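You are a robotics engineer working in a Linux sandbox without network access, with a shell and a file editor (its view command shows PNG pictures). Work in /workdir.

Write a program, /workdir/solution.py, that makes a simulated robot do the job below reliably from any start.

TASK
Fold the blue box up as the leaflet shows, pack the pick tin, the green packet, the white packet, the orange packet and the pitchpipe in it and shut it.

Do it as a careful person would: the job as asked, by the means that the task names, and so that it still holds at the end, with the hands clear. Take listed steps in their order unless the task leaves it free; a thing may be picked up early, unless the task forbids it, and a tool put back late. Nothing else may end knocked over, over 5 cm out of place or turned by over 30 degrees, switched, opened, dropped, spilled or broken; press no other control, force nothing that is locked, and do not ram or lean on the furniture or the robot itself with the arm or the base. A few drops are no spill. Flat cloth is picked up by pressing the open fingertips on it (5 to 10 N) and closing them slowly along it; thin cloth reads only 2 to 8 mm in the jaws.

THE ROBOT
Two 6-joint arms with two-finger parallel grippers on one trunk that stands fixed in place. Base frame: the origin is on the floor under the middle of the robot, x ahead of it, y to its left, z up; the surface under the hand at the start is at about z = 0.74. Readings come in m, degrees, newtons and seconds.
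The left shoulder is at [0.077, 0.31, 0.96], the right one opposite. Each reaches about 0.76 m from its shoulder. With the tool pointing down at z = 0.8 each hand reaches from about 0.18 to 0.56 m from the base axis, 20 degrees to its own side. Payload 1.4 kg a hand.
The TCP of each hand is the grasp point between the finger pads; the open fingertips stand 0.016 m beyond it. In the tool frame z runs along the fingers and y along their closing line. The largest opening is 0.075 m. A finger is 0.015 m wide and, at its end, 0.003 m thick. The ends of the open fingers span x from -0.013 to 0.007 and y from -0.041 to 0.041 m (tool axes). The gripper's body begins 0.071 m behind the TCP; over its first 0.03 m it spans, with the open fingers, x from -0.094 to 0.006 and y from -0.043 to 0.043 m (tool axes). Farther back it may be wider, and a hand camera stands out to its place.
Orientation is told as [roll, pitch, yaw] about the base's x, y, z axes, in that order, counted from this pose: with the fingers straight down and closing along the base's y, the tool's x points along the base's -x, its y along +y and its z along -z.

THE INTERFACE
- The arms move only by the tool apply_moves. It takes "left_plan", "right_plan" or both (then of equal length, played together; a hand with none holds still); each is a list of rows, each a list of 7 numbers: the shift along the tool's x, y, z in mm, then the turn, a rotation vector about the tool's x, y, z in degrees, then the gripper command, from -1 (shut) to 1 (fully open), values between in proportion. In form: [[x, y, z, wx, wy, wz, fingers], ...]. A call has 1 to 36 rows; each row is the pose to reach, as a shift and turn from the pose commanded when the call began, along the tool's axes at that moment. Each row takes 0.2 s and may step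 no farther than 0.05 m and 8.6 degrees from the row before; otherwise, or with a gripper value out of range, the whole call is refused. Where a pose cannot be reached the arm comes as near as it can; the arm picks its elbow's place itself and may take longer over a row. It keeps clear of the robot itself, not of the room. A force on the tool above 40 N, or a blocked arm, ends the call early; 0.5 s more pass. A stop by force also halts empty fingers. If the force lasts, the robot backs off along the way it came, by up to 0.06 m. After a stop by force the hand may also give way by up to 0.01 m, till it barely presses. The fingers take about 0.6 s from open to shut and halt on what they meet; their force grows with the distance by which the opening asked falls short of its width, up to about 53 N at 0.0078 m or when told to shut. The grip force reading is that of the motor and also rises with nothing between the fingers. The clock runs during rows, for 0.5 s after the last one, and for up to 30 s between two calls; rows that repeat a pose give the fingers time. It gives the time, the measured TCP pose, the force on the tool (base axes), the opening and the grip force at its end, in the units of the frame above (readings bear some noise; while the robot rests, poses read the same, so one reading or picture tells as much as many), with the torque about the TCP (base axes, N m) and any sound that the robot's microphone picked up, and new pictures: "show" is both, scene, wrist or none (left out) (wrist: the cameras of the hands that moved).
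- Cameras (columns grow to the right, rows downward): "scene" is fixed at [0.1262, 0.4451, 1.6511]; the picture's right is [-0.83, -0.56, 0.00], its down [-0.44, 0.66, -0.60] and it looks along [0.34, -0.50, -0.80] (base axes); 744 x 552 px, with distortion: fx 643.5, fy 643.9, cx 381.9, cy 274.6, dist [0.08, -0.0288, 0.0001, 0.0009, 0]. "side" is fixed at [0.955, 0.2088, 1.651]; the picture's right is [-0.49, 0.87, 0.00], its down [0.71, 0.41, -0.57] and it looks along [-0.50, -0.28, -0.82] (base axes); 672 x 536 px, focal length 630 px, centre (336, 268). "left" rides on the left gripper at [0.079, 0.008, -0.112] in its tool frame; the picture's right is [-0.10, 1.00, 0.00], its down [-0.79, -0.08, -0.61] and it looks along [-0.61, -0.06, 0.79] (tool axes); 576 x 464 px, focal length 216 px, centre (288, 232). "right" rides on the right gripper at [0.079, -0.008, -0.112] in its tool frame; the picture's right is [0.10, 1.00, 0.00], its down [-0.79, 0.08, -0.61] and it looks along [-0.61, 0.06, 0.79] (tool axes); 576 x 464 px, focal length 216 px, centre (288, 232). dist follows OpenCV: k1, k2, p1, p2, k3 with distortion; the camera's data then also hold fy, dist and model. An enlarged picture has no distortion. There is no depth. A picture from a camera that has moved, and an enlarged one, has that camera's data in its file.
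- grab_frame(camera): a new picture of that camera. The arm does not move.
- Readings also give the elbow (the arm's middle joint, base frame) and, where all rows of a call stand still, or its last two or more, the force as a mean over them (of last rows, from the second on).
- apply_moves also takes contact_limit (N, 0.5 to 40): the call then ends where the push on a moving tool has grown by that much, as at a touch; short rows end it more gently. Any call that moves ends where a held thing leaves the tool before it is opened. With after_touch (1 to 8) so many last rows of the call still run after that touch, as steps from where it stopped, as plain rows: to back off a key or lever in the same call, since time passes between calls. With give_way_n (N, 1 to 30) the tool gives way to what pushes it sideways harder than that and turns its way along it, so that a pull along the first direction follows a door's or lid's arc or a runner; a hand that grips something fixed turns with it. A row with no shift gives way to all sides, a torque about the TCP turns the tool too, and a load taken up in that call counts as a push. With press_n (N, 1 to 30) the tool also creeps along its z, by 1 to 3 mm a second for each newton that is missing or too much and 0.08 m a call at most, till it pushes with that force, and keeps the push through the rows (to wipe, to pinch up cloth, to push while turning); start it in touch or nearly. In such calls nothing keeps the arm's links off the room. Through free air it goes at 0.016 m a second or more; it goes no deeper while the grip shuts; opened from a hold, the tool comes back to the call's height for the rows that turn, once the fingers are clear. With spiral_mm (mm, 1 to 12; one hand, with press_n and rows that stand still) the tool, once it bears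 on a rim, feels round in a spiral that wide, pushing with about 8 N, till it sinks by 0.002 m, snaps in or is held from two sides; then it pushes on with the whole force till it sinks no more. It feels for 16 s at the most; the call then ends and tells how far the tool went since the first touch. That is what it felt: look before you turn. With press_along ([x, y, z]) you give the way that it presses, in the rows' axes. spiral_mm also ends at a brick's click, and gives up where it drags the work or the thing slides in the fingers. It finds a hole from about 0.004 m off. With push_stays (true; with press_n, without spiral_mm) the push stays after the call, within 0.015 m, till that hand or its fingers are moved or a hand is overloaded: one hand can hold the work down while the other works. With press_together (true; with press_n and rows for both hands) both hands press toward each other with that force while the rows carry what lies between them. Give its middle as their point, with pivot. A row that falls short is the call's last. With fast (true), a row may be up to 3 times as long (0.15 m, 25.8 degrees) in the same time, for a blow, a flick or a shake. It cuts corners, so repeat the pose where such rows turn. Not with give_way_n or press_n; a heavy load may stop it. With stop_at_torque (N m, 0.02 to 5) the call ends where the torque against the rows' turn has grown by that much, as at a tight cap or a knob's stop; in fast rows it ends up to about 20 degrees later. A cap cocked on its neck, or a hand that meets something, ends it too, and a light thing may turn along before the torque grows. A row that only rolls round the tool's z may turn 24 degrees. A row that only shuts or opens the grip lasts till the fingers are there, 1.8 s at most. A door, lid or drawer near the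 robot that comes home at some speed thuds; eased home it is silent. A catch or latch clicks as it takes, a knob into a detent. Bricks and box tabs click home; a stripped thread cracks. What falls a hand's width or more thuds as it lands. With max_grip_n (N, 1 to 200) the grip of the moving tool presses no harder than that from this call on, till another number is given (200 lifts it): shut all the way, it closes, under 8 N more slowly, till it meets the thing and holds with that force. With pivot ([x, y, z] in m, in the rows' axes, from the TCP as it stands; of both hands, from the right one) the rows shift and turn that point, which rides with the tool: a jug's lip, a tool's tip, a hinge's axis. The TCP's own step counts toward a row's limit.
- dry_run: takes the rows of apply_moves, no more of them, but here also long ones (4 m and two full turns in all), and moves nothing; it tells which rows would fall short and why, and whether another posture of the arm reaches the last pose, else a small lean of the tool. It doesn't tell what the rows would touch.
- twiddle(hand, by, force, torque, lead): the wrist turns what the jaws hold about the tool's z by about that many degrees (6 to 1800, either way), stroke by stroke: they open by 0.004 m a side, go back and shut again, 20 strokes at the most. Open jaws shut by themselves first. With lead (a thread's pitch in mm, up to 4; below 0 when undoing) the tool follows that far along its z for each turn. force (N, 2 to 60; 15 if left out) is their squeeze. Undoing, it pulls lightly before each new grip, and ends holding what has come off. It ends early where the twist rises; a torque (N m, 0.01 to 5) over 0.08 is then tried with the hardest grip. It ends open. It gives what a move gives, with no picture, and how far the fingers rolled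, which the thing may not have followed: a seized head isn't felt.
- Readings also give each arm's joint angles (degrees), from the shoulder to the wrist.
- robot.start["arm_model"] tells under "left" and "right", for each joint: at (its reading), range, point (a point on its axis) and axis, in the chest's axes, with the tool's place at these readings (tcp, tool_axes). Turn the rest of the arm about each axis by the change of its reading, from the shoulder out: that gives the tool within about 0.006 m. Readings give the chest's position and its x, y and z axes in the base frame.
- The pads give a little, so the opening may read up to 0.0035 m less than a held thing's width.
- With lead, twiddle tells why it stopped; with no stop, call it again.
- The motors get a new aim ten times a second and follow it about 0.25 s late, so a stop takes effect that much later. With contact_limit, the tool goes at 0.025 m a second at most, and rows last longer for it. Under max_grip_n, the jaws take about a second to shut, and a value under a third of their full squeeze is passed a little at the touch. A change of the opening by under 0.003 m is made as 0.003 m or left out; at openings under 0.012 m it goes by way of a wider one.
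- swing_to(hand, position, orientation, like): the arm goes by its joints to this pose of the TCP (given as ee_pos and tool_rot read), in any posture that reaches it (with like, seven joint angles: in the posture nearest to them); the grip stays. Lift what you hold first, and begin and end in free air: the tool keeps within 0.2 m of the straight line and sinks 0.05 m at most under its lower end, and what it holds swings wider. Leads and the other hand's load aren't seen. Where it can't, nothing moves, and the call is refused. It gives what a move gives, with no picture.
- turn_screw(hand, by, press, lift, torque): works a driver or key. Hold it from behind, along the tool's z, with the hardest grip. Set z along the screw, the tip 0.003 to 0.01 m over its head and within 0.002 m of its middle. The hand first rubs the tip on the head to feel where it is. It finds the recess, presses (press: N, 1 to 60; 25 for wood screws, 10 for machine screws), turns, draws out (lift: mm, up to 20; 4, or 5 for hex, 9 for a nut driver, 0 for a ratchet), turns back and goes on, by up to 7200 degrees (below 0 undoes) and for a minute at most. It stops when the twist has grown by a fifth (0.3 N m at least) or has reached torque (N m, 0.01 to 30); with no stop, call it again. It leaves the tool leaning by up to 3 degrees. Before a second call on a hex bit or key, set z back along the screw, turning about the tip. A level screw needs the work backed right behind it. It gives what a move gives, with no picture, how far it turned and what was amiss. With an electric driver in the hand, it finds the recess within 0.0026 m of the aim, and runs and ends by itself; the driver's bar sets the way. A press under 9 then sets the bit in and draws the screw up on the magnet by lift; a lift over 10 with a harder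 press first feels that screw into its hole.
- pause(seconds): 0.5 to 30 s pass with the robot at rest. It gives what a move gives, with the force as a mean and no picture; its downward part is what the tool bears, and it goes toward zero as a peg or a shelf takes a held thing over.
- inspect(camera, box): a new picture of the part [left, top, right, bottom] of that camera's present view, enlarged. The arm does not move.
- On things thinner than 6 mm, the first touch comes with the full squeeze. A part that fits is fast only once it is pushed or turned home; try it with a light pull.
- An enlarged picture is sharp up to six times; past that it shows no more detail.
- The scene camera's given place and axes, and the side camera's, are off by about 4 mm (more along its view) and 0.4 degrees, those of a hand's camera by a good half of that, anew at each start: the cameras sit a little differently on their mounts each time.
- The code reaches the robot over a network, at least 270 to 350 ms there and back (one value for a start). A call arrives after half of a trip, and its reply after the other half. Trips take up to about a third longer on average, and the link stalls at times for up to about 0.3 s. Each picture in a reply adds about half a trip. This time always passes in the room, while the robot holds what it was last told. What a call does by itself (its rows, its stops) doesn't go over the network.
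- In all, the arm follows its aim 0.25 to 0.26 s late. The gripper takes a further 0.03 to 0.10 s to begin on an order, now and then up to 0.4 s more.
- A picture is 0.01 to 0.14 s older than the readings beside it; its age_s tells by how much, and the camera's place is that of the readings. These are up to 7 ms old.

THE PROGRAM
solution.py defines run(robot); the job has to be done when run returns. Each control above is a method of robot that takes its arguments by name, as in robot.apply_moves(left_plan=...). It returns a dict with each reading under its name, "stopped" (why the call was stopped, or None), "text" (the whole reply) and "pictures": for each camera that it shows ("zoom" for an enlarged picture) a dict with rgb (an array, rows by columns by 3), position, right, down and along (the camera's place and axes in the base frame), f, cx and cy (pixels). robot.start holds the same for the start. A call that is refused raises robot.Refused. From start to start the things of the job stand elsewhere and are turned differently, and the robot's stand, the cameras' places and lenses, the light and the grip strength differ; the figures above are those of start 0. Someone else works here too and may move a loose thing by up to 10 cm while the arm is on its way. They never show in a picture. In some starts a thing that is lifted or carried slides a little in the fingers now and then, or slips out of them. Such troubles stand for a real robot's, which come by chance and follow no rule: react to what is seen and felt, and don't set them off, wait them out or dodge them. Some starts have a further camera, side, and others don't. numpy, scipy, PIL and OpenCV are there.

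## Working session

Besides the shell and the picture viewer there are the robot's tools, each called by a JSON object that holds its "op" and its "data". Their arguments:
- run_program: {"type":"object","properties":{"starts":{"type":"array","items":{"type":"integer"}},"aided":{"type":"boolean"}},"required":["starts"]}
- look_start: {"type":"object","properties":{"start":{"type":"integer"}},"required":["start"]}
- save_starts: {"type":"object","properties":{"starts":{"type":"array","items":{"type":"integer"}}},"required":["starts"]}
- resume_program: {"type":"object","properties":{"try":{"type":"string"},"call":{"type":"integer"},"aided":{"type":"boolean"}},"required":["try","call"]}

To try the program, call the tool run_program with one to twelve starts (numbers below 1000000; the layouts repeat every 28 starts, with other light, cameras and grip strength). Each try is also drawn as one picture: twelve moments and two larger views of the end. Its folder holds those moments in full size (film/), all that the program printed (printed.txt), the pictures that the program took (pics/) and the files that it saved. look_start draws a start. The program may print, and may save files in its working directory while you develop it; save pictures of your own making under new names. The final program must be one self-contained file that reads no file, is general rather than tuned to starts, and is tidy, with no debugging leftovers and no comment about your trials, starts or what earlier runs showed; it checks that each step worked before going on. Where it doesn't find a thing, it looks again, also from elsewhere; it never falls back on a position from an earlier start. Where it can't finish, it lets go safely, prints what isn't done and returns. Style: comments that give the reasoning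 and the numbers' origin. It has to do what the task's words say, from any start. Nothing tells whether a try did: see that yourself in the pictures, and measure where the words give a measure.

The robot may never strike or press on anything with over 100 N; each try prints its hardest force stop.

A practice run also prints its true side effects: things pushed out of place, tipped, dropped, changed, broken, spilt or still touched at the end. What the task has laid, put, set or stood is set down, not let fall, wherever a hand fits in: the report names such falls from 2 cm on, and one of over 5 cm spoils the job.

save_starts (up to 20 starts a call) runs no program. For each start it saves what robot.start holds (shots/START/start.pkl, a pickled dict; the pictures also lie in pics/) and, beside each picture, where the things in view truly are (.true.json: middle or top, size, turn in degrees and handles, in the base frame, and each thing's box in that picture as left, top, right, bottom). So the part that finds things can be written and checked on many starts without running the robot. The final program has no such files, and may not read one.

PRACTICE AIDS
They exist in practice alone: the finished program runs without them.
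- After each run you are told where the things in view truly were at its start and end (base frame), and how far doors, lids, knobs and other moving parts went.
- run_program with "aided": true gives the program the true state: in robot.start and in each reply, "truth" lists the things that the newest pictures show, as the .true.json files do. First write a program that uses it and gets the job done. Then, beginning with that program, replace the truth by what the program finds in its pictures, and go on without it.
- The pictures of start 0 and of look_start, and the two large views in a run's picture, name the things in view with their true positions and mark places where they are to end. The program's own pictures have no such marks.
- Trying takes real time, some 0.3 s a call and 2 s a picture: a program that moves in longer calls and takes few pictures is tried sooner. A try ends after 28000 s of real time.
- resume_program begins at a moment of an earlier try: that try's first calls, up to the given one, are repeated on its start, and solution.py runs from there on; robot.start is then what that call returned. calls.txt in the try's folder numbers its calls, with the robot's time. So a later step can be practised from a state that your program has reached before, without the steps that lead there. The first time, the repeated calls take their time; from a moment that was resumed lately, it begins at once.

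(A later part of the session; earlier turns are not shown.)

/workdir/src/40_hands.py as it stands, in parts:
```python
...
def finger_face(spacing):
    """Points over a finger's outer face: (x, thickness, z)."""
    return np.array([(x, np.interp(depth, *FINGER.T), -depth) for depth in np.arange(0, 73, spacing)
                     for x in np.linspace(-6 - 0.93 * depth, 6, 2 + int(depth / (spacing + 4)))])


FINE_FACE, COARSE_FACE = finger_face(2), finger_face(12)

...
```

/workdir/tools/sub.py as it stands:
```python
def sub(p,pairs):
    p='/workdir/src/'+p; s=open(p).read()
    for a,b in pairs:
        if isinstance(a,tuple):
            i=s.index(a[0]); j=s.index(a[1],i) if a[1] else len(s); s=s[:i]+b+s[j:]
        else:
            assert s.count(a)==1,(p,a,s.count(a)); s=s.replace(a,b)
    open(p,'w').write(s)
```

View /workdir/v/a.png

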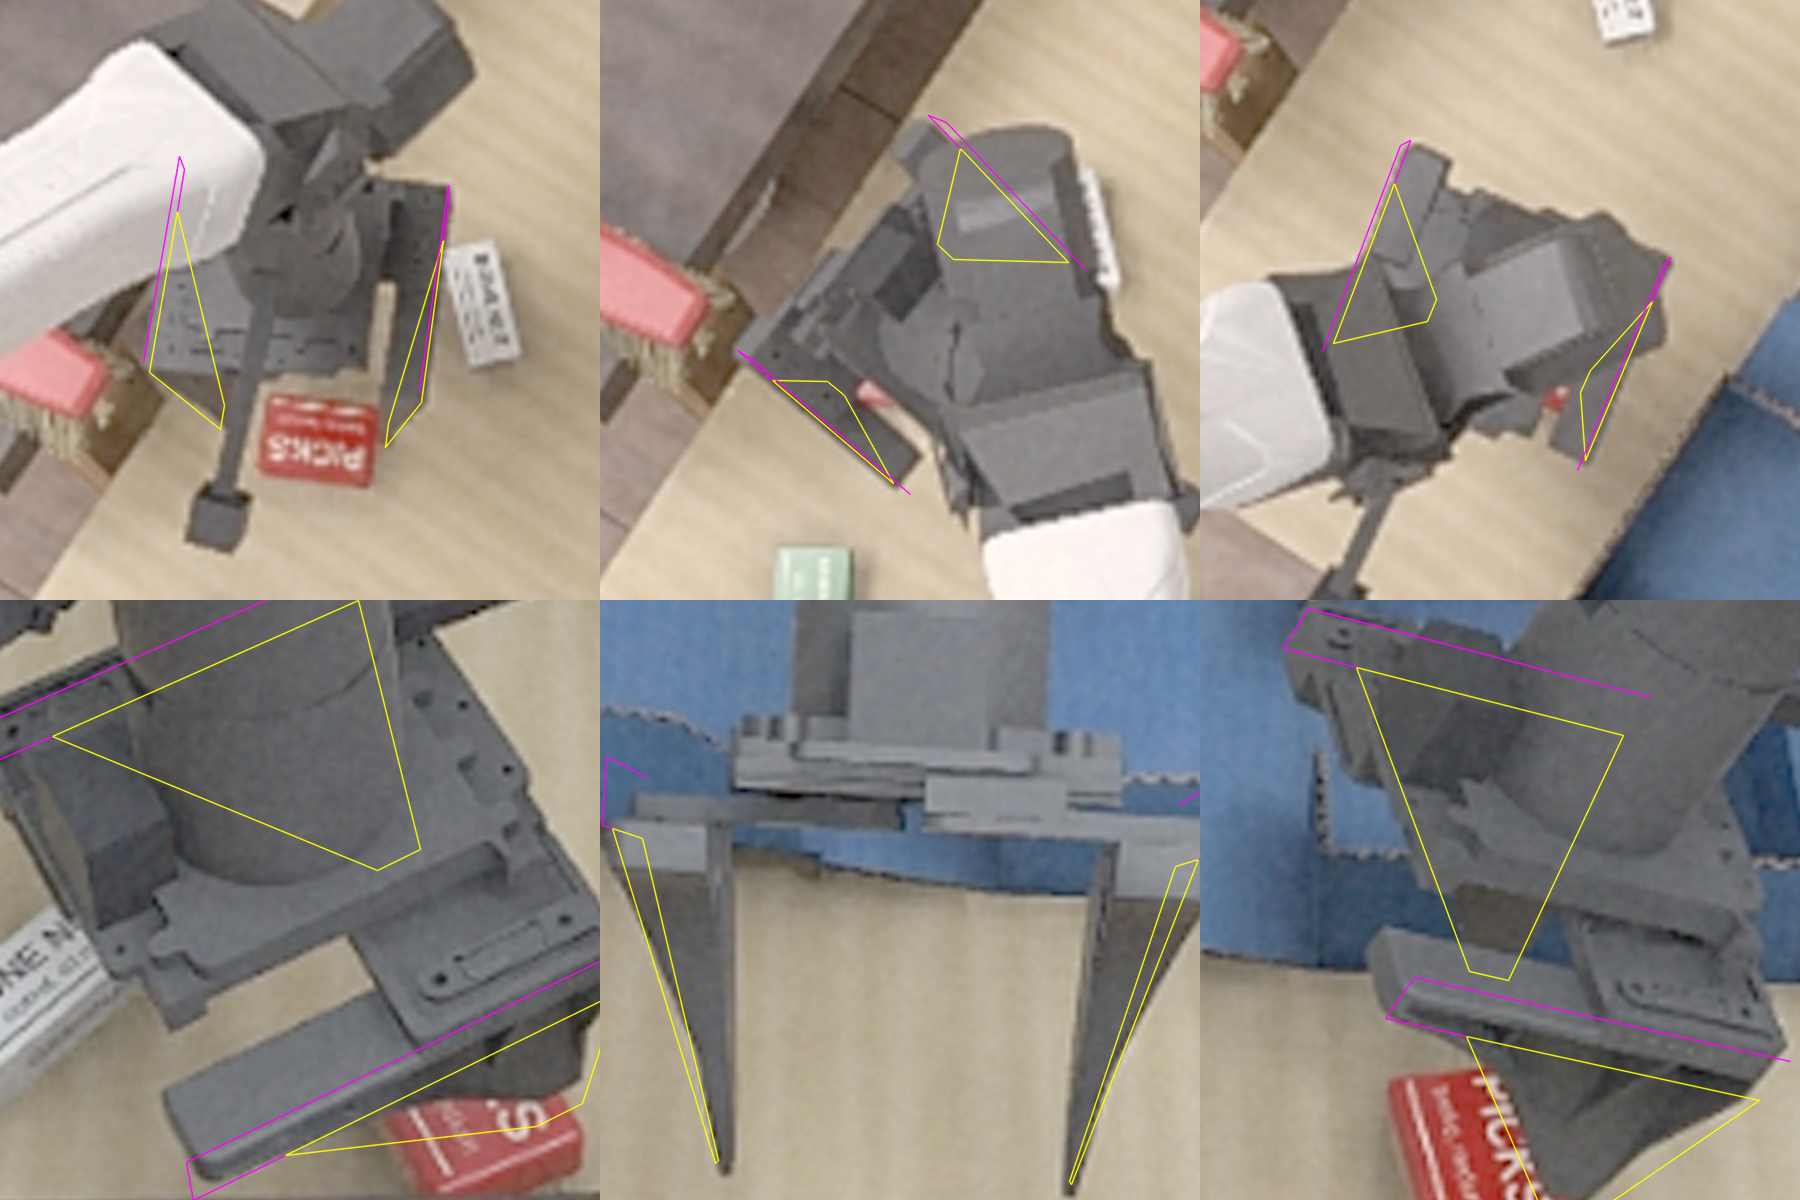

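```bash
cd /workdir && python3 - <<'E'
import sys
sys.path.insert(0,'tools')
from sub import sub
sub('40_hands.py',[("FINE_FACE, COARSE_FACE = finger_face(2), finger_face(12)","FINE_FACE = finger_face(2)\nCOARSE_FACE = np.vstack([finger_face(12), (-86, 26, -78)])  # with the corner of the plate at its root")])
E
cat tools/fakeall.sh; cat tools/fake.py | head -120; ls shots/20 shots/20/pics
```

```text
#!/bin/bash
cd /workdir; (timeout 500 python3 tools/fake.py "${1:-[0,1,2,3,4,5,6,7,8,9,10,11,13]}" > /tmp/f1.txt 2>&1 & timeout 500 python3 tools/fake.py "${2:-list(range(14,20))+list(range(21,28))}" > /tmp/f2.txt 2>&1; wait); cat /tmp/f1.txt /tmp/f2.txt | sed 's/ calls.*cpu//' | cut -c1-420
"""kinematic stand-in: runs the whole job with perfect sight; reports reach and clearance"""
exec(open('/workdir/tools/load.py').read().replace('[1-5]','[1-6]'))
OX={2:.05,3:.05,23:.05,26:.05,1:-.05,9:-.05,14:-.05,17:-.05,27:-.05}
OY={**{i:-.05 for i in(1,2,9,11,14,15,25,26)},**{i:-.1 for i in (7,8,13,27)}}
def table(i): i%=28; return on_table(.24+OX.get(i,0),-.435+OY.get(i,0)) if i!=20 else on_table(.55,-.14,44.5)
NAMES=['fin']*2*len(COARSE_FACE)+['palm']*9+['neck']*2+['stalk']*4+['cam','m5a','m5b','m4','fa1','fa2','fa3','elb']
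class Fake:
    class Refused(Exception): pass
    def __init__(s,i):
        s.st=pickle.load(open(f'/workdir/shots/{i}/start.pkl','rb')); s.ch={h:Chain(s.st,h) for h in HANDS}
        s.T={h:read_pose(s.st,h) for h in HANDS}; s.q={h:np.array(s.st[h+'_joint angles'])[Chain.USED] for h in HANDS}; s.w={h:75 for h in HANDS}
        s.t=0; s.job=None; s.held={}; s.start=s.reply(); s.m={}; s.why=collections.defaultdict(str); s.calls=0
    def reply(s):
        r=dict(s.st); r.update(stopped=None,text='click click',clock=s.t)
        for h in HANDS:
            r[h+'_ee_pos']=s.T[h][:3,3]; r[h+'_tool_rot']=Rotation.from_matrix(s.T[h][:3,:3]@TOOL_DOWN).as_euler('xyz',degrees=True)
            q=np.zeros(7); q[Chain.USED]=s.q[h]; r[h+'_joint angles']=q; r[h+'_grip_width']=max(s.w[h],s.held.get(h,0))*MM
        return r
    def note(s,k,v,why=''):
        f=sys._getframe(); names=[]
        while f: names.append(f.f_code.co_name); f=f.f_back
        names=[n for n in names if n not in('note','np2','check','apply_moves','play','send','go','<lambda>','until','attempt','<module>','main','hold','approach','grip','travel_alone')]
        names+=['end','end']; key=(names[1]+'*' if names[0]=='travel' and names[1]!='travel' else names[2]+'*' if names[0]=='travel' else names[0],k)
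        s.why[key]=why if v<s.m.get(key,999) else s.why[key]; s.m[key]=min(s.m.get(key,999),v)
    def check(s):
        J=s.job
        if J is None or J.table is None: return
        B={h:J.hands.body(h,s.q[h],s.w[h]) for h in HANDS}; A=np.vstack(list(B.values())); l,r=B.values()
        g=between(l,r); i,j=np.unravel_index(g.argmin(),g.shape); s.note('hands',g.min()*1000-15,NAMES[i]+'-'+NAMES[j])
        s.note('beam',distances([BEAM],A).min()*1000); A=np.vstack([J.hands.body(h,s.q[h]+J.hands.offset[h],s.w[h]) for h in HANDS])
        for n,b in zip(('wall','bench','brush','leaflet'),ROOM[1:]): d=distances([(J.table,*b)],A); s.note(n,d.min()*1000,NAMES[d.argmin()%len(l)]+'lr'[d.argmin()//len(l)])
        s.note('table',distances([(J.table,*ROOM[0])],A[A[:,3]>0.0115]).min()*1000+5)
    def apply_moves(s,**kw):
        T0=dict(s.T); n=len(kw.get('left_plan') or kw['right_plan']); s.calls+=1
        for k in range(n):
            ch=False
            for h in HANDS:
                if h+'_plan' in kw:
                    r=kw[h+'_plan'][k]; T=T0[h]@pose(np.array(r[:3])*MM,rot_vec(r[3:6])); g=gap(T,s.T[h])
                    assert g[0]<0.05 and g[1]<8.6,g
                    s.T[h]=T; s.w[h]=(r[6]+1)*37.5; q0=s.q[h]; s.q[h],ok=s.ch[h].solve(T,s.q[h],0)
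                    if not ok: s.note('joint '+h,-1)
                    if 'max_grip_n' in kw: s.held[h]={15:66,200:0,12:9,24:9}.get(kw['max_grip_n'],getattr(s,'across',0))
                    ch|=g[0]>1e-5 or g[1]>1e-3
            if ch: s.check()
        s.t+=n*.2+.9
        return s.reply()
class FakeJob(Job):
    def look(s,step_back=False): s.doubts={}; s.nlooks=getattr(s,'nlooks',0)+1
    def locate(s,thing,hand): s.in_box(thing) and s.travel_alone(**{hand: Tip((28, SIGN[hand] * 8, 88), (5, SIGN[hand] * 5), width=OPEN)})
    def carry(s,thing,grip,end,height): s.hands.robot.across=min(np.ptp(grip.rim[:,1])*1000,grip.tip.width-8); s.log.append(f'^{height}'); return super().carry(thing,grip,end,height)
    def shift_thing(s,thing,spots):
        if len(s.log)>22: raise Trouble('loop')
        a=s.places[thing]; ok=super().shift_thing(thing,spots); s.log.append(f'{thing.name[:2]}:{gap(a,s.places[thing])[0]*1000:.0f}' if ok else thing.name[:2]+':NO'); return ok
    def survey(s):
        s.hands.rise(1.04); s.hands.travel(np.eye(4), s.parked, [BEAM]); t=truth(s.i%28); s.log=[]
        s.table=table(s.i); s.parked['right']=s.parked['right'].shifted(0,min(0,s.table[1,3]*1000+435),0); b=t['blue box']; s.box=Box(on_table(*b['centre'][:2],b['yaw']+90),{})
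        s.eyes.views=lambda h:[]; s.eyes.view=lambda h:None; s.eyes.feel=lambda *a:0; s.log.append(f'T{len(s.tour())}')
        s.places={th:on_table(*t[th.name]['centre'][:2],t[th.name]['yaw']) for th in THINGS}
        tips = {h: Tip((-25, k * 62, CARD + 2), (-18, k * 16)) for h, k in SIGN.items()}; f=s.over_blank(); s.reach_for_box(tips,f); s.bear(f,tips,14); s.go(frame=f, **{h: [tip.shifted(0, 0, 60)] for h, tip in tips.items()})
_np=Hands.needed_posture
def np2(s,hand,tip,frame,ease):
    if ease==12 and s.posture(hand,tip,frame) is None: s.robot.note('ease '+hand,-next((e for e in (2,4,6,8,10,12) if s.posture(hand,tip,frame,e) is not None),99))
    return _np(s,hand,tip,frame,ease)
Hands.needed_posture=np2
import builtins
def print(*a):
    if a[0] not in SAID: builtins.print(*a,flush=True)
    if str(a[0]).startswith('Could not'): SAID.add(a[0])
SAID=set()
def main(i,lim=dict(hands=7,beam=3,wall=3,bench=3,brush=2,leaflet=6,table=6)):
    f=Fake(i%28); J=FakeJob(f); O=pickle.load(open('/workdir/tools/offsets.pkl','rb')); J.hands.offset=O[i%len(O)] if i>27 else J.hands.offset; J.i=i; f.job=J; t0=time.time()
    for st in J.steps():
        try: st()
        except Trouble as e:
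            print('  FAIL',st.__name__,e)
            break
    sys.stdout.reconfigure(line_buffering=True); print(i,OX.get(i%28,0),OY.get(i%28,0),'NO'*any('NO' in x for x in J.log),'|',' '.join(f'{a}/{k}:{v:.0f}'+(f.why[a,k] if os.environ.get('WHY') else '') for (a,k),v in f.m.items() if v<lim.get(k,-7) and not(a in('swing_lid','tuck_flap') and k=='hands' and v>3)))
if __name__=='__main__':
    for i in eval(sys.argv[1]): main(i)
shots/20:
pics
start.pkl

shots/20/pics:
000_left.json
000_left.png
000_left.true.json
000_right.json
000_right.png
000_right.true.json
000_scene.json
000_scene.png
000_scene.true.json
000_side.json
000_side.png
000_side.true.json
```

```bash
cd /workdir && cat src/60_job.py
```

```text
# --------------------------------------------------------------------------- the job

# Card springs back: a crease that is held for 3 s comes to rest at about 0.58 of the angle at
# which it was held. So each one is folded well beyond where it is to stay.
DWELL = 3.0
ON_FRONT = Tip((-68, 55, 51), (-33, 40), -80)  # the left hand on the front wall, out of the lid's way


def tipped(angle):
    """The motion that tips the tray up about its back crease."""
    return turn_about(PANELS['floor'].point, PANELS['floor'].axis, angle)


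def behind(panel, angles, x, y, lean, force=0.0, yaw=0.0):
    """Shut fingers that just touch a panel's outer face, with their ends over its point (x, y)."""
    t = panel_poses(angles)[panel]
    tip = Tip(on_panel(panel, angles, x, y, 0), lean, yaw)
    face = apply(inverse(t) @ tip.pose(np.eye(4)), np.vstack([FINE_FACE, FINE_FACE * [1, -1, 1]]) * MM)
    depth = face[inside(PANELS[panel].outline, face[:, :2]), 2].max() / MM
    return tip.but(place=tip.place - t[:3, 2] * depth, push=force * t[:3, 2])


class Job(Workplace):
    """The leaflet's steps. Places are in mm in the box's frame; the right hand does most work."""

    def lay_out(self):
        """Put the blank where both hands reach all of it, with its lid away from the robot."""
        self.station = on_table(0.435, self.lane())
        self.until('lay the blank out', lambda: not self.misplaced(), self.settle)

    def lane(self):
        """The y at which the box is worked: between the table's middle, where there is most room,
        and 0.08 m to the right, where both hands reach best."""
        return (apply(self.table, [0.19, 0.355, 0])[1] - 0.08) / 2

    def prise(self, panel, edge, out, yaw=0, nod=0):
        """Raise a flat panel by some 13 degrees, enough for a finger to get under it.

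        One fingertip stands on the table beyond the free edge, and the other on the card within
        the crease. They squeeze about as hard as the inner one's friction bears, and the edge
        clings to the outer one as the hand rocks inward."""
        out = np.array(out)
        outer = int(np.sign(rot_z(yaw)[:2, 1] @ out))

        def tip(finger, rock, z, width=74):  # the jaws' middle stays 38 mm within the edge
            place = edge + out * (finger * width / 2 - 38)
            return Tip((*place, z), (nod, 0) - rock * out, yaw, width, finger * outer)

        landing = tip(1, -7, 0).shifted(*9 * out, 0)
        self.approach(right=landing.shifted(0, 0, 65))
        self.expect({panel: (13, 0, 40)})
        self.go(right=[landing.shifted(0, 0, 14)])
        self.go(step=8, right=[landing, landing.pressing(4), tip(1, -7, 0).pressing(4, -3 * out),
                               tip(0, -3.5, CARD / 2).pressing(15, -out)])
        self.hands.grip('right', 0, 15)
        width = self.hands.width('right')
        rock = 33 if width > 34 else 0  # else the finger has slid over the edge
        self.go(turn=4, dwell=2,
                right=[tip(-1, r, CARD, width).but(squeeze=True).pressing(18) for r in (0, rock)])
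        self.hands.opening['right'] = self.hands.width('right')
        self.go(dwell=0.4, grip=200, right=[tip(0, rock, 36, 72)])
        self.go(right=[tip(0, rock / 2, 80, 72)])

    def hold(self, hand, tip, force):
        """Press the box down with a hand that is over the place."""
        self.go(**{hand: [tip.shifted(0, 0, 15)]})
        self.go(step=8, **{hand: [tip, tip.pressing(force)]})

    def sweep(self, panel, x, edge, nod, last_lean, furthest, hardest):
        """One hand presses the card to the table, and the other takes a side or a wing over, whose
        free edge (`edge` mm from the blank's middle line) is off the table. At the `furthest` angle
        the finger leans outward by `last_lean` and pushes with the `hardest` force.

        That edge clings to a finger's flank and won't slide along it, so the tip follows an arc
        that keeps the edge 10 mm up the flank. The crease's resistance grows with its angle."""
        hand = panel.split()[0]
        s, helper = SIGN[hand], OTHER[hand]

        def tip(angle, least=0):
            lean = np.interp(angle, (25, 45, 85, 135), (26 + 0.7 * rise, 26, 23, last_lean))
            below = 10 * math.sin(math.radians(min(90, lean + angle)))
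            force = np.interp(angle, (0, furthest - 15, furthest), (0, 8.5, hardest))
            touch = behind(panel, {panel: angle}, x, s * (edge - below), (nod, s * lean), force)
            push = touch.push * [1, 0, 1] - [0, s * max(least, -s * touch.push[1]), 0]
            # Pushed along the table, a leaning finger would dig into it, so it lifts off early.
            z = max(touch.place[2], 5 if rise else 4) + (4 if rise and now + 5 < angle < 70 else 0)
            return touch.but(place=(*touch.place[:2], z), push=push)

        # The wings are off the table while the lid is, which goes down once the finger is under one.
        # Both hands then push sideways, or the edge would slide down the flank and shove the box off.
        height = on_panel(PANELS[panel].parent, self.box.angles, x, 0, 0)[2]
        rise = min(height, 22) if height > 4 else 0
        now, least = max(self.angle(panel), rise), 3.5 * (rise > 0)
        entry, holder = tip(now).shifted(0, s * 14, 0), Tip((x, -s * 12, CARD), (nod - 4, -s * 27))
        firm = holder.pressing(22, (0, s * least))
        touch = holder.shifted(0, 0, height) if rise else firm
        self.approach(**{hand: entry.shifted(0, s * 10, 75), helper: holder.shifted(0, 0, 80)})
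        self.expect({panel: (0.58 * furthest, 0, 120)} | dict.fromkeys(carried_by(panel)[1:], (-15, -60, 10)))
        self.go(step=15, **{helper: [holder.shifted(0, 0, 40), holder.shifted(0, 0, height), touch],
                            hand: [entry.shifted(0, s * 8, 28)]})
        if rise:
            self.go(step=5, **{hand: [entry, tip(now, 1), tip(now + 5, least)],
                               helper: [touch, touch, holder.pressing(3, (0, s * least))]})
        angles = [*np.arange(now + 12, furthest - 20, 18), furthest - 15, furthest]
        self.go(step=8, dwell=DWELL, **{hand: [entry, tip(now)] * (not rise) + [tip(a, least) for a in angles],
                                        helper: [firm]})
        self.go(step=15, **{hand: [tip(furthest - 25).shifted(0, 0, 3), tip(furthest - 50).shifted(0, 0, 8),
                                   tip(80).shifted(0, s * 8, 20), tip(80).shifted(0, s * 20, 55)]})
        self.go(step=15, **{helper: [holder, holder.shifted(0, 0, 30), holder.shifted(0, 0, 85)]})

    # ---- 2: the sides

    def raise_sides(self):
        """The sides have to rest nearly upright: else their ears stand too high, and jam under the
        inner wall. Beyond 135 degrees the ears meet the flat end walls and give way outward."""
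        for side, s in SIGN.items():
            def attempt():
                self.until(f'prise up the {panel}', lambda: self.angle(panel) > 8,
                           lambda: self.prise(panel, (0, s * 133.2), (0, s), nod=-6 - 2 * s))
                self.sweep(panel, 0, 133.2, 0, 11, 149, 17)

            panel = side + ' side'
            self.until(f'fold the {panel}', lambda: self.angle(panel) > 70, attempt)

    # ---- 3: the ears

    def turn_ears(self):
        for side, (end, e) in itertools.product(HANDS, (('front', -1), ('back', 1))):
            panel = f'{side} {end} ear'
            self.until(f'fold the {panel} in', lambda: self.angle(panel) > 72,
                       lambda: self.turn_ear(panel, side, e))

    def turn_ear(self, panel, hand, e):
        """Take an ear round its crease (e: -1 in front, 1 behind) and squeeze it against its side,
        while the other hand holds the floor down. The finger starts low and leans out, so that it
        tips the ear's end up; else that end digs into the floor."""
        s, helper = SIGN[hand], OTHER[hand]

        def tip(angle, z, lean, force=0.0, radius=44 if e < 0 else 41):
            c, n = math.cos(math.radians(angle)), math.sin(math.radians(angle))
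            nod = 16 if e > 0 else np.clip(8 + angle / 3, 5, 26)
            return Tip((e * (68 + radius * c), s * (89 - radius * n), z), (-nod, s * lean),
                       push=(-e * force * n, -s * force * c, 0))

        now = min(self.angle(panel), 0)
        first = tip(now - 22, 9, 30, radius=50)
        holder = Tip((-35 if e < 0 else 0, -s * 28, CARD), (-5, -s * 26))
        self.approach(**{hand: first.shifted(0, s * 15, 60), helper: holder.shifted(0, 0, 70)})
        self.expect({panel: (88, -60, 120), hand + ' side': (80, 50, 95)})
        self.hold(helper, holder, 22)
        self.go(**{hand: [first]})
        self.go(step=10, dwell=DWELL, **{hand: [
            tip(now, 9, 30), tip(0, 9, 30), tip(20, 10, 30, 1.5), tip(40, 12, 30, 3), tip(60, 19, 24, 4),
            tip(80, 27, 16, 4), tip(100, 32, 8, 4), tip(118, 23, 0, 4), tip(135, 14, -2, 5, 38)]})
        self.go(step=15, **{hand: [tip(115, 12, 0), tip(90, 11, 8), tip(65, 11, 12), tip(45, 12, 15),
                                   tip(45, 75, 15)]})
        if e > 0:  # the ears have pushed the side outward a little, so it is stood up again
            upright = behind(hand + ' side', {hand + ' side': 90}, 20, s * 124, (-12, s * 12), 3)
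            self.go(step=15, dwell=1,
                    **{hand: [upright.shifted(0, s * 25, 35), upright.shifted(0, s * 20, 0), upright]})
            self.go(step=15, **{hand: [upright.shifted(0, s * 18, 0), upright.shifted(0, s * 22, 40)]})
        self.go(**{helper: [holder.shifted(0, 0, 20), holder.shifted(0, 0, 70)]})

    # ---- 4 and 5: the front wall, and the inner wall rolled over it

    def build_front(self):
        """The front wall stays up only while the inner wall holds it, and the tabs click home."""
        self.hands.clicks = 0
        self.until('lock the front wall', lambda: self.angle('front') > 80 and self.hands.clicks > 0,
                   self.roll_front)
        self.box = self.box.folded({'top': 90, 'inner': 90})

    def roll_front(self):
        """The left hand pinches the left side upright and presses the box down, while the right one
        brings up the front wall and rolls the inner wall over the ears."""
        slope = 90 - self.angle('left side')
        for nod in range(-8, -24, -3):  # so far that the hand still reaches when it tips the box
            pinch = Tip((5, 86.5, 3), (nod, 0))
            if self.hands.posture('left', pinch.but(carry=tipped(5)), self.box.frame) is not None:
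                break
        slant = pinch.but(lean=(nod, slope), width=34).shifted(0, 1, 0)
        self.approach(left=slant.shifted(0, 65 * math.tan(math.radians(slope)), 65),
                      right=Tip((-175, -45, 100), (-8, 0), 90))
        self.go(left=[slant.shifted(0, 2, 10)])
        self.go(step=8, dwell=0.4,
                left=[pinch.but(width=16), pinch.but(width=10).pressing(4), pinch.pressing(4)])
        front, curl = self.angle('front'), self.angle('top') + self.angle('inner')
        self.expect({h + ' side': (90, 60, 95) for h in HANDS} | {'front': (90, 0, 100), 'inner': (98, 0, 110)})
        if front < 30 or curl < 50:
            self.lift_front(pinch, front, curl)
        else:  # it has sprung back from an earlier attempt; the inner finger passes high over the strip
            start = self.outside(front, 36, -36, 72).shifted(-12, 0, 0)
            self.go(left=[pinch.pressing(14)], right=[start.shifted(-10, 0, 45), start])
            self.go(step=9, right=[self.outside(angle, 36, -36, 72) for angle in (front, (front + 90) / 2, 90)]
                    + [self.outside(88, *way) for way in ((36, -32, 58), (36, -8, 47), (27, 0, 36))])
        self.lock_front(pinch)

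    @staticmethod
    def outside(front, height, nod, width):
        """Open jaws with the outer pad on the front wall, its end this far up that wall."""
        overhang = (48 - height) * max(0, math.tan(math.radians(nod + 90 - front)))
        place = on_panel('front', {'front': front}, -71.5 - height, -50, 0.5 + overhang)
        return Tip(place, (nod, -25), 90, width, 1)

    def lift_front(self, pinch, front, curl):
        """One finger carries the inner wall up and over, which brings the front wall after it. To let
        it under that wall's edge, the left hand first tips the box up a little."""
        def lifting(front, curl, nod, along=0.0):
            # The edge clings 10 mm up the finger's flank while the finger pushes along the card.
            # The strip's two creases give in about the ratio that the pictures show.
            edge = on_panel('inner', {'front': front, 'top': 0.3 * curl, 'inner': 0.7 * curl}, -173.7, -45, 0)
            push = rot_vec((0, front + curl, 0)) @ [along, 0, 2 * (curl > 0)]
            return Tip(edge + rot_vec((0, nod, 0)) @ [-4, 0, -10], (nod, 0), 90, push=push)

        def carried(front, top, inner, nod, width, force):
            a = front + top + inner
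            place = on_panel('inner', {'front': front, 'top': top, 'inner': inner}, -160, -50, 2.5)
            push = rot_vec((0, a, 0)) @ [0, 0, force]
            return Tip(place, (nod, max(-25, 15 - a / 5)), 90, width, -1, np.minimum(push, (np.inf, np.inf, 0)))

        height = on_panel('inner', self.box.angles, -173.7, -45, 0)[2]
        tilt = math.degrees(max(0, 20 - height) / 245)  # the edge lies 245 mm from the back crease
        front = max(front, 9 - curl / 2)
        entry = lifting(front, curl, -8).shifted(-10, 0, 0)
        self.go(step=15, left=[pinch.but(carry=tipped(tilt))], right=[entry])
        self.go(step=7, right=[lifting(front, curl, -14, 2)])
        self.go(step=4, left=[pinch, pinch.pressing(14)], right=[lifting(front, curl, -14, 4)])
        self.go(step=7, right=[lifting(f, max(c, curl), nod, along) for f, c, nod, along in
                               ((front - 3, 20, -14, 5), (15, 27, -17, 4), (28, 32, -20, 2), (42, 36, -20, 0))
                               if f > front - 4])
        # The three creases give one after the other. The jaws open early, since they lag, and then
        # the finger would slide toward the creases; the other finger comes down outside the wall.
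        self.go(step=9, right=[carried(*way) for way in (
            (62, 10, 9, -20, 30, 2), (84, 8, 7, -20, 66, 3), (90, 20, 11, -18, 66, 6), (90, 42, 12, -14, 66, 6),
            (88, 62, 11, -9, 66, 6), (86, 80, 11, -5, 66, 7), (85, 94, 14, -5, 66, 8), (86, 97, 35, -3, 54, 7),
            (88, 97, 58, 0, 30, 3))])

    def lock_front(self, pinch):
        """Squeezed low down by a rising finger, the tabs scrape over the floor to its slots; the hand
        leans inward, or its pads would squash the wall's top. The left hand then presses that top's
        inner edge, which takes the tabs home at 20 to 25 N if the squeeze is a light one."""
        self.go(step=6, right=[self.outside(90, 18, 0, 22), self.outside(90, 6, 4, 28)])
        self.go(step=2, right=[self.outside(90, z, 4, width) for z, width in ((6, 24), (7, 20), (9, 16))])
< truncated lines 246-310 >
... lid's face. They shut as they lay the lid back, which folds the flap and flattens the back
        wall again, so that the wings can be pressed against the table."""
        def fork(back, nod, width, inward=25, force=0, pull=0):
            a = math.radians(back)
            return Tip(on_panel('lid', {'back': back}, 251.5 - inward, -35, -CARD), (nod, -8), 90, width, 1,
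                       (force * math.sin(a) - pull, 0, -force * math.cos(a)))

        def closing(back, nod, force=0):
            # The flap's end (38.4 mm from its crease) stays at the depth on the outer finger at
            # which it was caught, as it won't slide there.
            slope = math.radians(back + nod)
            share = min(1, (depth - 25 * math.sin(slope)) / 38.4)
            return fork(back, nod, max(25, 38.4 * math.sqrt(1 - share ** 2) + 25 * math.cos(slope) - 4),
                        force=force, pull=4)

        holder = Tip((-18, 25, CARD), (-22, 4), -10, 60)
        self.approach(left=holder.shifted(0, 0, 80),
                      right=fork(self.angle('back'), -17, 72, 29).shifted(-12, 0, 45))
        self.hold('left', holder, 20)
        back = self.angle('back')
        depth = 63 * math.sin(math.radians(back - 17))
        self.expect({'back': (10, 0, 45), 'flap': (60, 0, 85)})
        self.go(right=[fork(back, -17, 72, 29)])
        self.go(step=8, right=[closing(back, -17)])
        self.go(step=8, right=[closing(0.7 * back + 3.6, -20, 1),
                               closing(0.4 * back + 7.2, -24, 2), closing(12, -31, 3)])
        self.go(step=8, dwell=DWELL, right=[fork(10, -34, 8, 8, 2, 7)])
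        self.go(step=15, right=[fork(11, -28, 50, 15), fork(22, -25, 50, 15),
                                fork(22, -25, 50, 15).shifted(-20, 0, 50)])
        self.go(left=[holder.shifted(0, 0, 20), holder.shifted(0, 0, 60), holder.shifted(0, 60, 75)])

    def fold_wings(self):
        def attempt():
            if on_panel(panel, self.box.angles, 192, SIGN[side] * 120.3, 0)[2] < 6:
                self.prise(panel, (192, SIGN[side] * 120.3), (0, SIGN[side]), nod=-24)
            else:
                self.sweep(panel, 188, 120.3, -26, 22, 160, 10)

        for side in HANDS:
            panel = side + ' wing'
            self.until(f'fold the {panel}', lambda: self.angle(panel) > 86, attempt)

    # ---- the things

    def pack(self):
        self.until('pack all five things', lambda: len(self.packed) == len(THINGS), self.pack_next, tries=30)

    def pack_next(self):
        """Pack the first thing that is still waiting, or lay it so that it can be."""
        for thing in (thing for thing in THINGS if thing not in self.packed):
            if thing not in self.places:
                self.locate(thing, 'right')
            try:
                if way := self.way_to_slot(thing, self.places[thing]):
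                    self.carry(thing, *way)
                elif self.in_slot(thing, 14):
                    self.locate(thing, 'right')  # the fingers don't fit around it, so it may have to do
                elif not self.bring_near(thing):
                    del self.places[thing]  # something else may have been taken for it
                    continue
            except Slipped:  # wherever it has fallen, it is taken up again and set down
                print(f'The {thing.name} slipped.')
                del self.laid[thing]
                self.let_go()
                return self.locate(thing, 'right')
            # One that lies in the box, but not clear of the wings or the flap, is laid up to twice more.
            if self.in_slot(thing, (0, 2, 14)[min(self.laid[thing], 2)]):
                self.packed.add(thing)
            self.laid[thing] += 1
            if not self.in_box(thing):
                del self.laid[thing]
            self.doubts.update({side + ' back ear': (55, 105) for side in HANDS})
            return None
        for thing in self.packed:  # perhaps one of these only seems to be in the way
            self.locate(thing, 'right')
        self.packed = {thing for thing in self.packed if self.in_slot(thing, 14)}
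        raise Trouble('no hand can get at the rest')

    def in_slot(self, thing, slack):
        return self.in_box(thing, slack) and gap(self.places[thing], self.slot(thing))[0] < 0.016

    def bring_near(self, thing):
        """Lay a thing beside the box, turned for its slot; failing that, take it half the way."""
        def packable(goal):  # even if the thing ends a little off it
            return all(self.way_to_slot(thing, goal @ pose(0.01 * off, rot_z(10 * off[0])))
                       for off in np.array([(0, 0, 0), (1, 1, 0), (-1, -1, 0)]))

        here, outlines = self.places[thing], self.box.outlines()
        side = np.sign(apply(inverse(self.box.frame), here[:3, 3])[1])
        beside = apply(self.box.frame, [0.02, side * 0.18, 0])
        goals = (on_table(*spot[:2], thing.slot[2] + turn) for spot in self.free_spots(thing, outlines, beside)
                 for turn in (0, 180, 35, 215, -35, 145))
        halfway = [spot for spot in self.free_spots(thing, outlines, (here[:3, 3] + beside) / 2)
                   if np.linalg.norm(spot - here[:3, 3]) > 0.03]
        return self.shift_thing(thing, filter(packable, goals)) or self.move_thing(thing, halfway)

    def slot(self, thing):
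        """A thing's place on the floor, moved by up to 6 mm where a neighbour lies off its own."""
        def room(shift):
            low, high = nominal + shift - half, nominal + shift + half
            gaps = [(np.maximum(low - other[1], other[0] - high) - (0, 9)).max()  # 9 mm for a finger
                    for other in map(self.extent, self.packed - {thing})]
            return min(6, *gaps, *(low - FREE_FLOOR[0]), *(FREE_FLOOR[1] - high)) - 0.1 * np.abs(shift).sum()

        nominal, half = np.array(thing.slot[:2]), (thing.footprint() @ rot_z(thing.slot[2])).max(0)[:2] / MM
        x, y = nominal + max(itertools.product(range(-6, 7, 2), repeat=2), key=room)
        return self.box.frame @ pose((x * MM, y * MM, CARD * MM))

    def way_to_slot(self, thing, frame):
        """How to take a thing from here to its slot, where the jaws close along y, or None."""
        turns = range(0, 360, 30) if thing.round else (thing.slot[2], thing.slot[2] + 180)
        turns, slot = [turn for turn in turns if abs(wrap(heading(frame) + turn)) < 110], self.slot(thing)
        for grip in self.grips(thing, frame, sorted(turns, key=lambda t: abs(wrap(heading(frame) + t))),
                               (-26, -18, -34, -9)):
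            if lift := self.lift_for(thing, grip, slot):
                return grip, slot, lift
        return None

    # ---- 8: the lid

    def shut(self):
        def closure():
            return self.angle('back') + self.angle('lid')

        def attempt():
            if 40 < closure() < 155:
                self.lay_lid_back()
            if closure() < 155:
                self.clear_back_wall()
            rest = np.clip(self.angle('flap'), 52, 68)
            if closure() < 155:
                self.swing_lid(rest)
            else:  # it stays so low only where the flap's end is caught on or behind the front wall
                self.approach(right=self.straddle(self.angle('lid'), 85).shifted(-8, 0, 45))
            try:
                if closure() < 170:
                    self.tuck_flap(rest)
                self.press_lid()
            finally:
                self.expect({'back': (88, 0, 95), 'flap': (88, 30, 115), 'lid': (92, 0, 95)})

        self.until('shut the lid', lambda: closure() > 176 and self.angle('back') > 80, attempt)

    def lay_lid_back(self):
        """A lid that has got away stands half open, and from there it would come down before the back
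        wall is up. So it is pressed flat again."""
        def tip(share):
            angles = {name: share * self.angle(name) for name in ('back', 'lid')}
            return Tip(on_panel('lid', angles, 200, -20, -CARD), (-25 - 20 * share, -10), 90, finger=-1)

        way = [tip(share) for share in (1, 0.8, 0.6, 0.4, 0.2, 0.03)]
        self.approach(left=ON_FRONT.shifted(0, 0, 30), right=way[0].shifted(-45, 0, 30))
        self.go(step=8, left=[ON_FRONT, ON_FRONT.pressing(12)])
        self.expect({'back': (8, 0, 60), 'lid': (5, 0, 60)})
        self.go(step=12, dwell=DWELL, right=[way[0].shifted(-12, 0, 0), *way])
        self.go(step=15, right=[way[-1].shifted(-10, 0, 40), way[-1].shifted(-30, 0, 100)])
        self.go(step=15, left=[ON_FRONT, ON_FRONT.shifted(0, 0, 30)])
        self.look()

    def clear_back_wall(self):
        """An ear that the packing has pushed out stays over the back wall and holds it down."""
        for side, s in SIGN.items():
            def push():
                start, end = (Tip((x, s * 58, z), (-4, -20), 90) for x, z in ((108, 16), (80, 10)))
                self.approach(left=ON_FRONT.shifted(0, 0, 30), right=start.shifted(0, 0, 50))
                self.go(step=10, left=[ON_FRONT, ON_FRONT.pressing(12)], right=[start.shifted(0, 0, 25), start])
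                self.go(step=6, dwell=2, right=[end.but(push=(-2, 0, 0))])
                self.go(step=15, left=[ON_FRONT.pressing(12), ON_FRONT, ON_FRONT.shifted(0, 0, 30)],
                        right=[start, start.shifted(0, 0, 25), start.shifted(0, 0, 60)])
                self.expect({ear: (90, 55, 105)})

            ear = side + ' back ear'
            self.until(f'push the {ear} in', lambda: self.angle(ear) > 83, push, tries=2)

    def swing_lid(self, rest):
        """The right hand hooks a finger behind the flap, which rests at this angle, and draws the lid over
        the box, while the left one holds the front wall down. The lid stays nearly in line with the back
        wall until that stands, so that the wings pass over the ears."""
        def hook(back, lid, bend, nod, force):
            # At first the flap's end lies on the finger's flank, and later the finger's end on the flap.
            # Only friction lifts the lid (1 N), so the finger presses against the flap's spring.
            angles = {'back': max(back, self.angle('back')), 'lid': lid, 'flap': rest + bend}
            slope = rot_vec((0, -max(sum(angles.values()), 90 - nod), 0))
            end = on_panel('flap', angles, 289.9, -34, 0)
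            return Tip(end + slope @ [-22, 0, -4], (nod, -24), 90, push=slope @ [0, 0, force])

        way = [hook(*point) for point in (
            (0, 0, self.angle('flap') - rest, -24, 0), (0, 0, 16, -24, 3), (20, 2, 16, -24, 4),
            (34, 4, 16, -24, 4), (50, 7, 16, -24, 4), (70, 11, 16, -24, 4), (86, 16, 16, -26, 4),
            (90, 30, 14, -28, 3), (90, 42, 12, -30, 2), (90, 52, 10, -32, 1), (90, 58, 8, -34, 0))]
        self.approach(left=ON_FRONT.shifted(0, 0, 30), right=way[0].shifted(6, 0, 50))
        self.go(step=8, left=[ON_FRONT, ON_FRONT.pressing(10)],
                right=[way[0].shifted(6, 0, 25), way[0].shifted(10, 0, 0)])
        self.expect({'back': (90, 0, 95), 'flap': (rest + 8, 45, 100), 'lid': (55, 0, 95)})
        self.go(step=15, right=way[:-1])
        self.go(step=15, left=[ON_FRONT, ON_FRONT.shifted(-5, 12, 8), ON_FRONT.shifted(-10, 70, 25)])
        self.go(step=8, right=way[-1:])
        self.look()
        if self.angle('back') < 75 or self.angle('lid') < 45:
            self.expect({'back': (50, 0, 95), 'lid': (30, 0, 95)})
            raise Trouble('the lid has not come along')

    @staticmethod
    def straddle(lid, flap, force=0):
        """Open jaws astride the corner of lid and flap, the front finger's end 22 mm down the flap. At a
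        flap of 106 degrees the rear one just touches the lid, and keeps the push from opening it."""
        angles = {'back': 90, 'lid': lid, 'flap': flap}
        return Tip(on_panel('flap', angles, 273.5, -19, 1), (min(32 - lid, -33), -24), 90, 29, 1,
                   force * panel_poses(angles)['flap'][:3, 2])

    @staticmethod
    def on_lid(lid, nod):
        """The rear finger's end on the lid, 22 mm from the flap."""
        return Tip(on_panel('lid', {'back': 90, 'lid': lid}, 229.5, -19, 1), (nod, -24), 90, 34, -1)

    def tuck_flap(self, rest):
        """Bend the flap so far that its end passes behind the front wall (98 degrees is the least), and
        lower it in. That takes 10 N, so the left hand stands behind the box as a stop."""
        def bend(further):  # the hand's camera holds the lid at 61 degrees meanwhile
            self.go(step=6, right=[self.straddle(now, rest).shifted(-further, -5, 1)])
            self.go(step=6, dwell=1, right=[self.straddle(max(now, lid), flap, force) for lid, flap, force in
                                            ((61, 85, 1), (64, 98, 2), (65, 106, 3), (65, 106, 10))])
            self.expect({'flap': (108, 55, 125), 'lid': (max(now, 67), 50, 85)})
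            self.look()
            return self.angle('flap') > 98

        stop, now = Tip((86, 0, 0), (-9, 30), -4, 55, 1), max(61, self.angle('lid'))
        self.travel(left=stop.shifted(15, 30, 60))
        self.go(left=[stop.shifted(10, 0, 20)])
        try:
            self.go(step=6, left=[stop.shifted(1, 0, 8), stop, stop.pressing(15)])
            if not (bend(5) or bend(10)):  # a finger too near the crease only lowers the lid
                raise Trouble('the flap has not bent')
            self.go(step=4, right=[self.straddle(lid, 106, 10) for lid in (70, 75, 79) if lid > min(now, 78)])
            self.go(step=4, right=[self.straddle(80, 100, 2), self.on_lid(82, -28).pressing(2)])
        finally:
            self.go(step=15, left=[stop.shifted(3, 0, 5), stop.shifted(10, 10, 20),
                                   stop.shifted(15, 60, 60), Tip((100, 130, 90), (-10, 20), 0, 50)])
        self.go(step=6, right=[self.on_lid(83, -8).pressing(2)])

    def press_lid(self):
        """The flap's spring against the inner wall keeps the lid where it is pressed to. The front finger
        is 2 mm higher than the rear one, and comes to rest on the front wall."""
        shut = self.on_lid(90, 4)
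        self.go(step=6, dwell=DWELL, right=[self.on_lid(85, 0), shut.pressing(10)])
        self.go(step=15, right=[shut.shifted(0, 0, 10), shut.shifted(0, -30, 80), shut.shifted(-20, -40, 170)])

    def withdraw(self):
        self.travel_alone()

    def steps(self):
        return [self.survey, self.lay_out, self.raise_sides, self.turn_ears, self.build_front,
                self.crease_back, self.fold_flap, self.fold_wings, self.pack, self.shut, self.withdraw]


def run(robot):
    job = Job(robot)
    steps = job.steps()
    try:
        while steps:
            steps[0]()
            del steps[0]
    except Trouble as trouble:
        job.let_go()
        left = ', '.join(step.__name__.replace('_', ' ') for step in steps)
        print(f'Stopped, since {trouble}. Not done: {left}.')
    else:
        print('The box is folded, packed and shut.')
```

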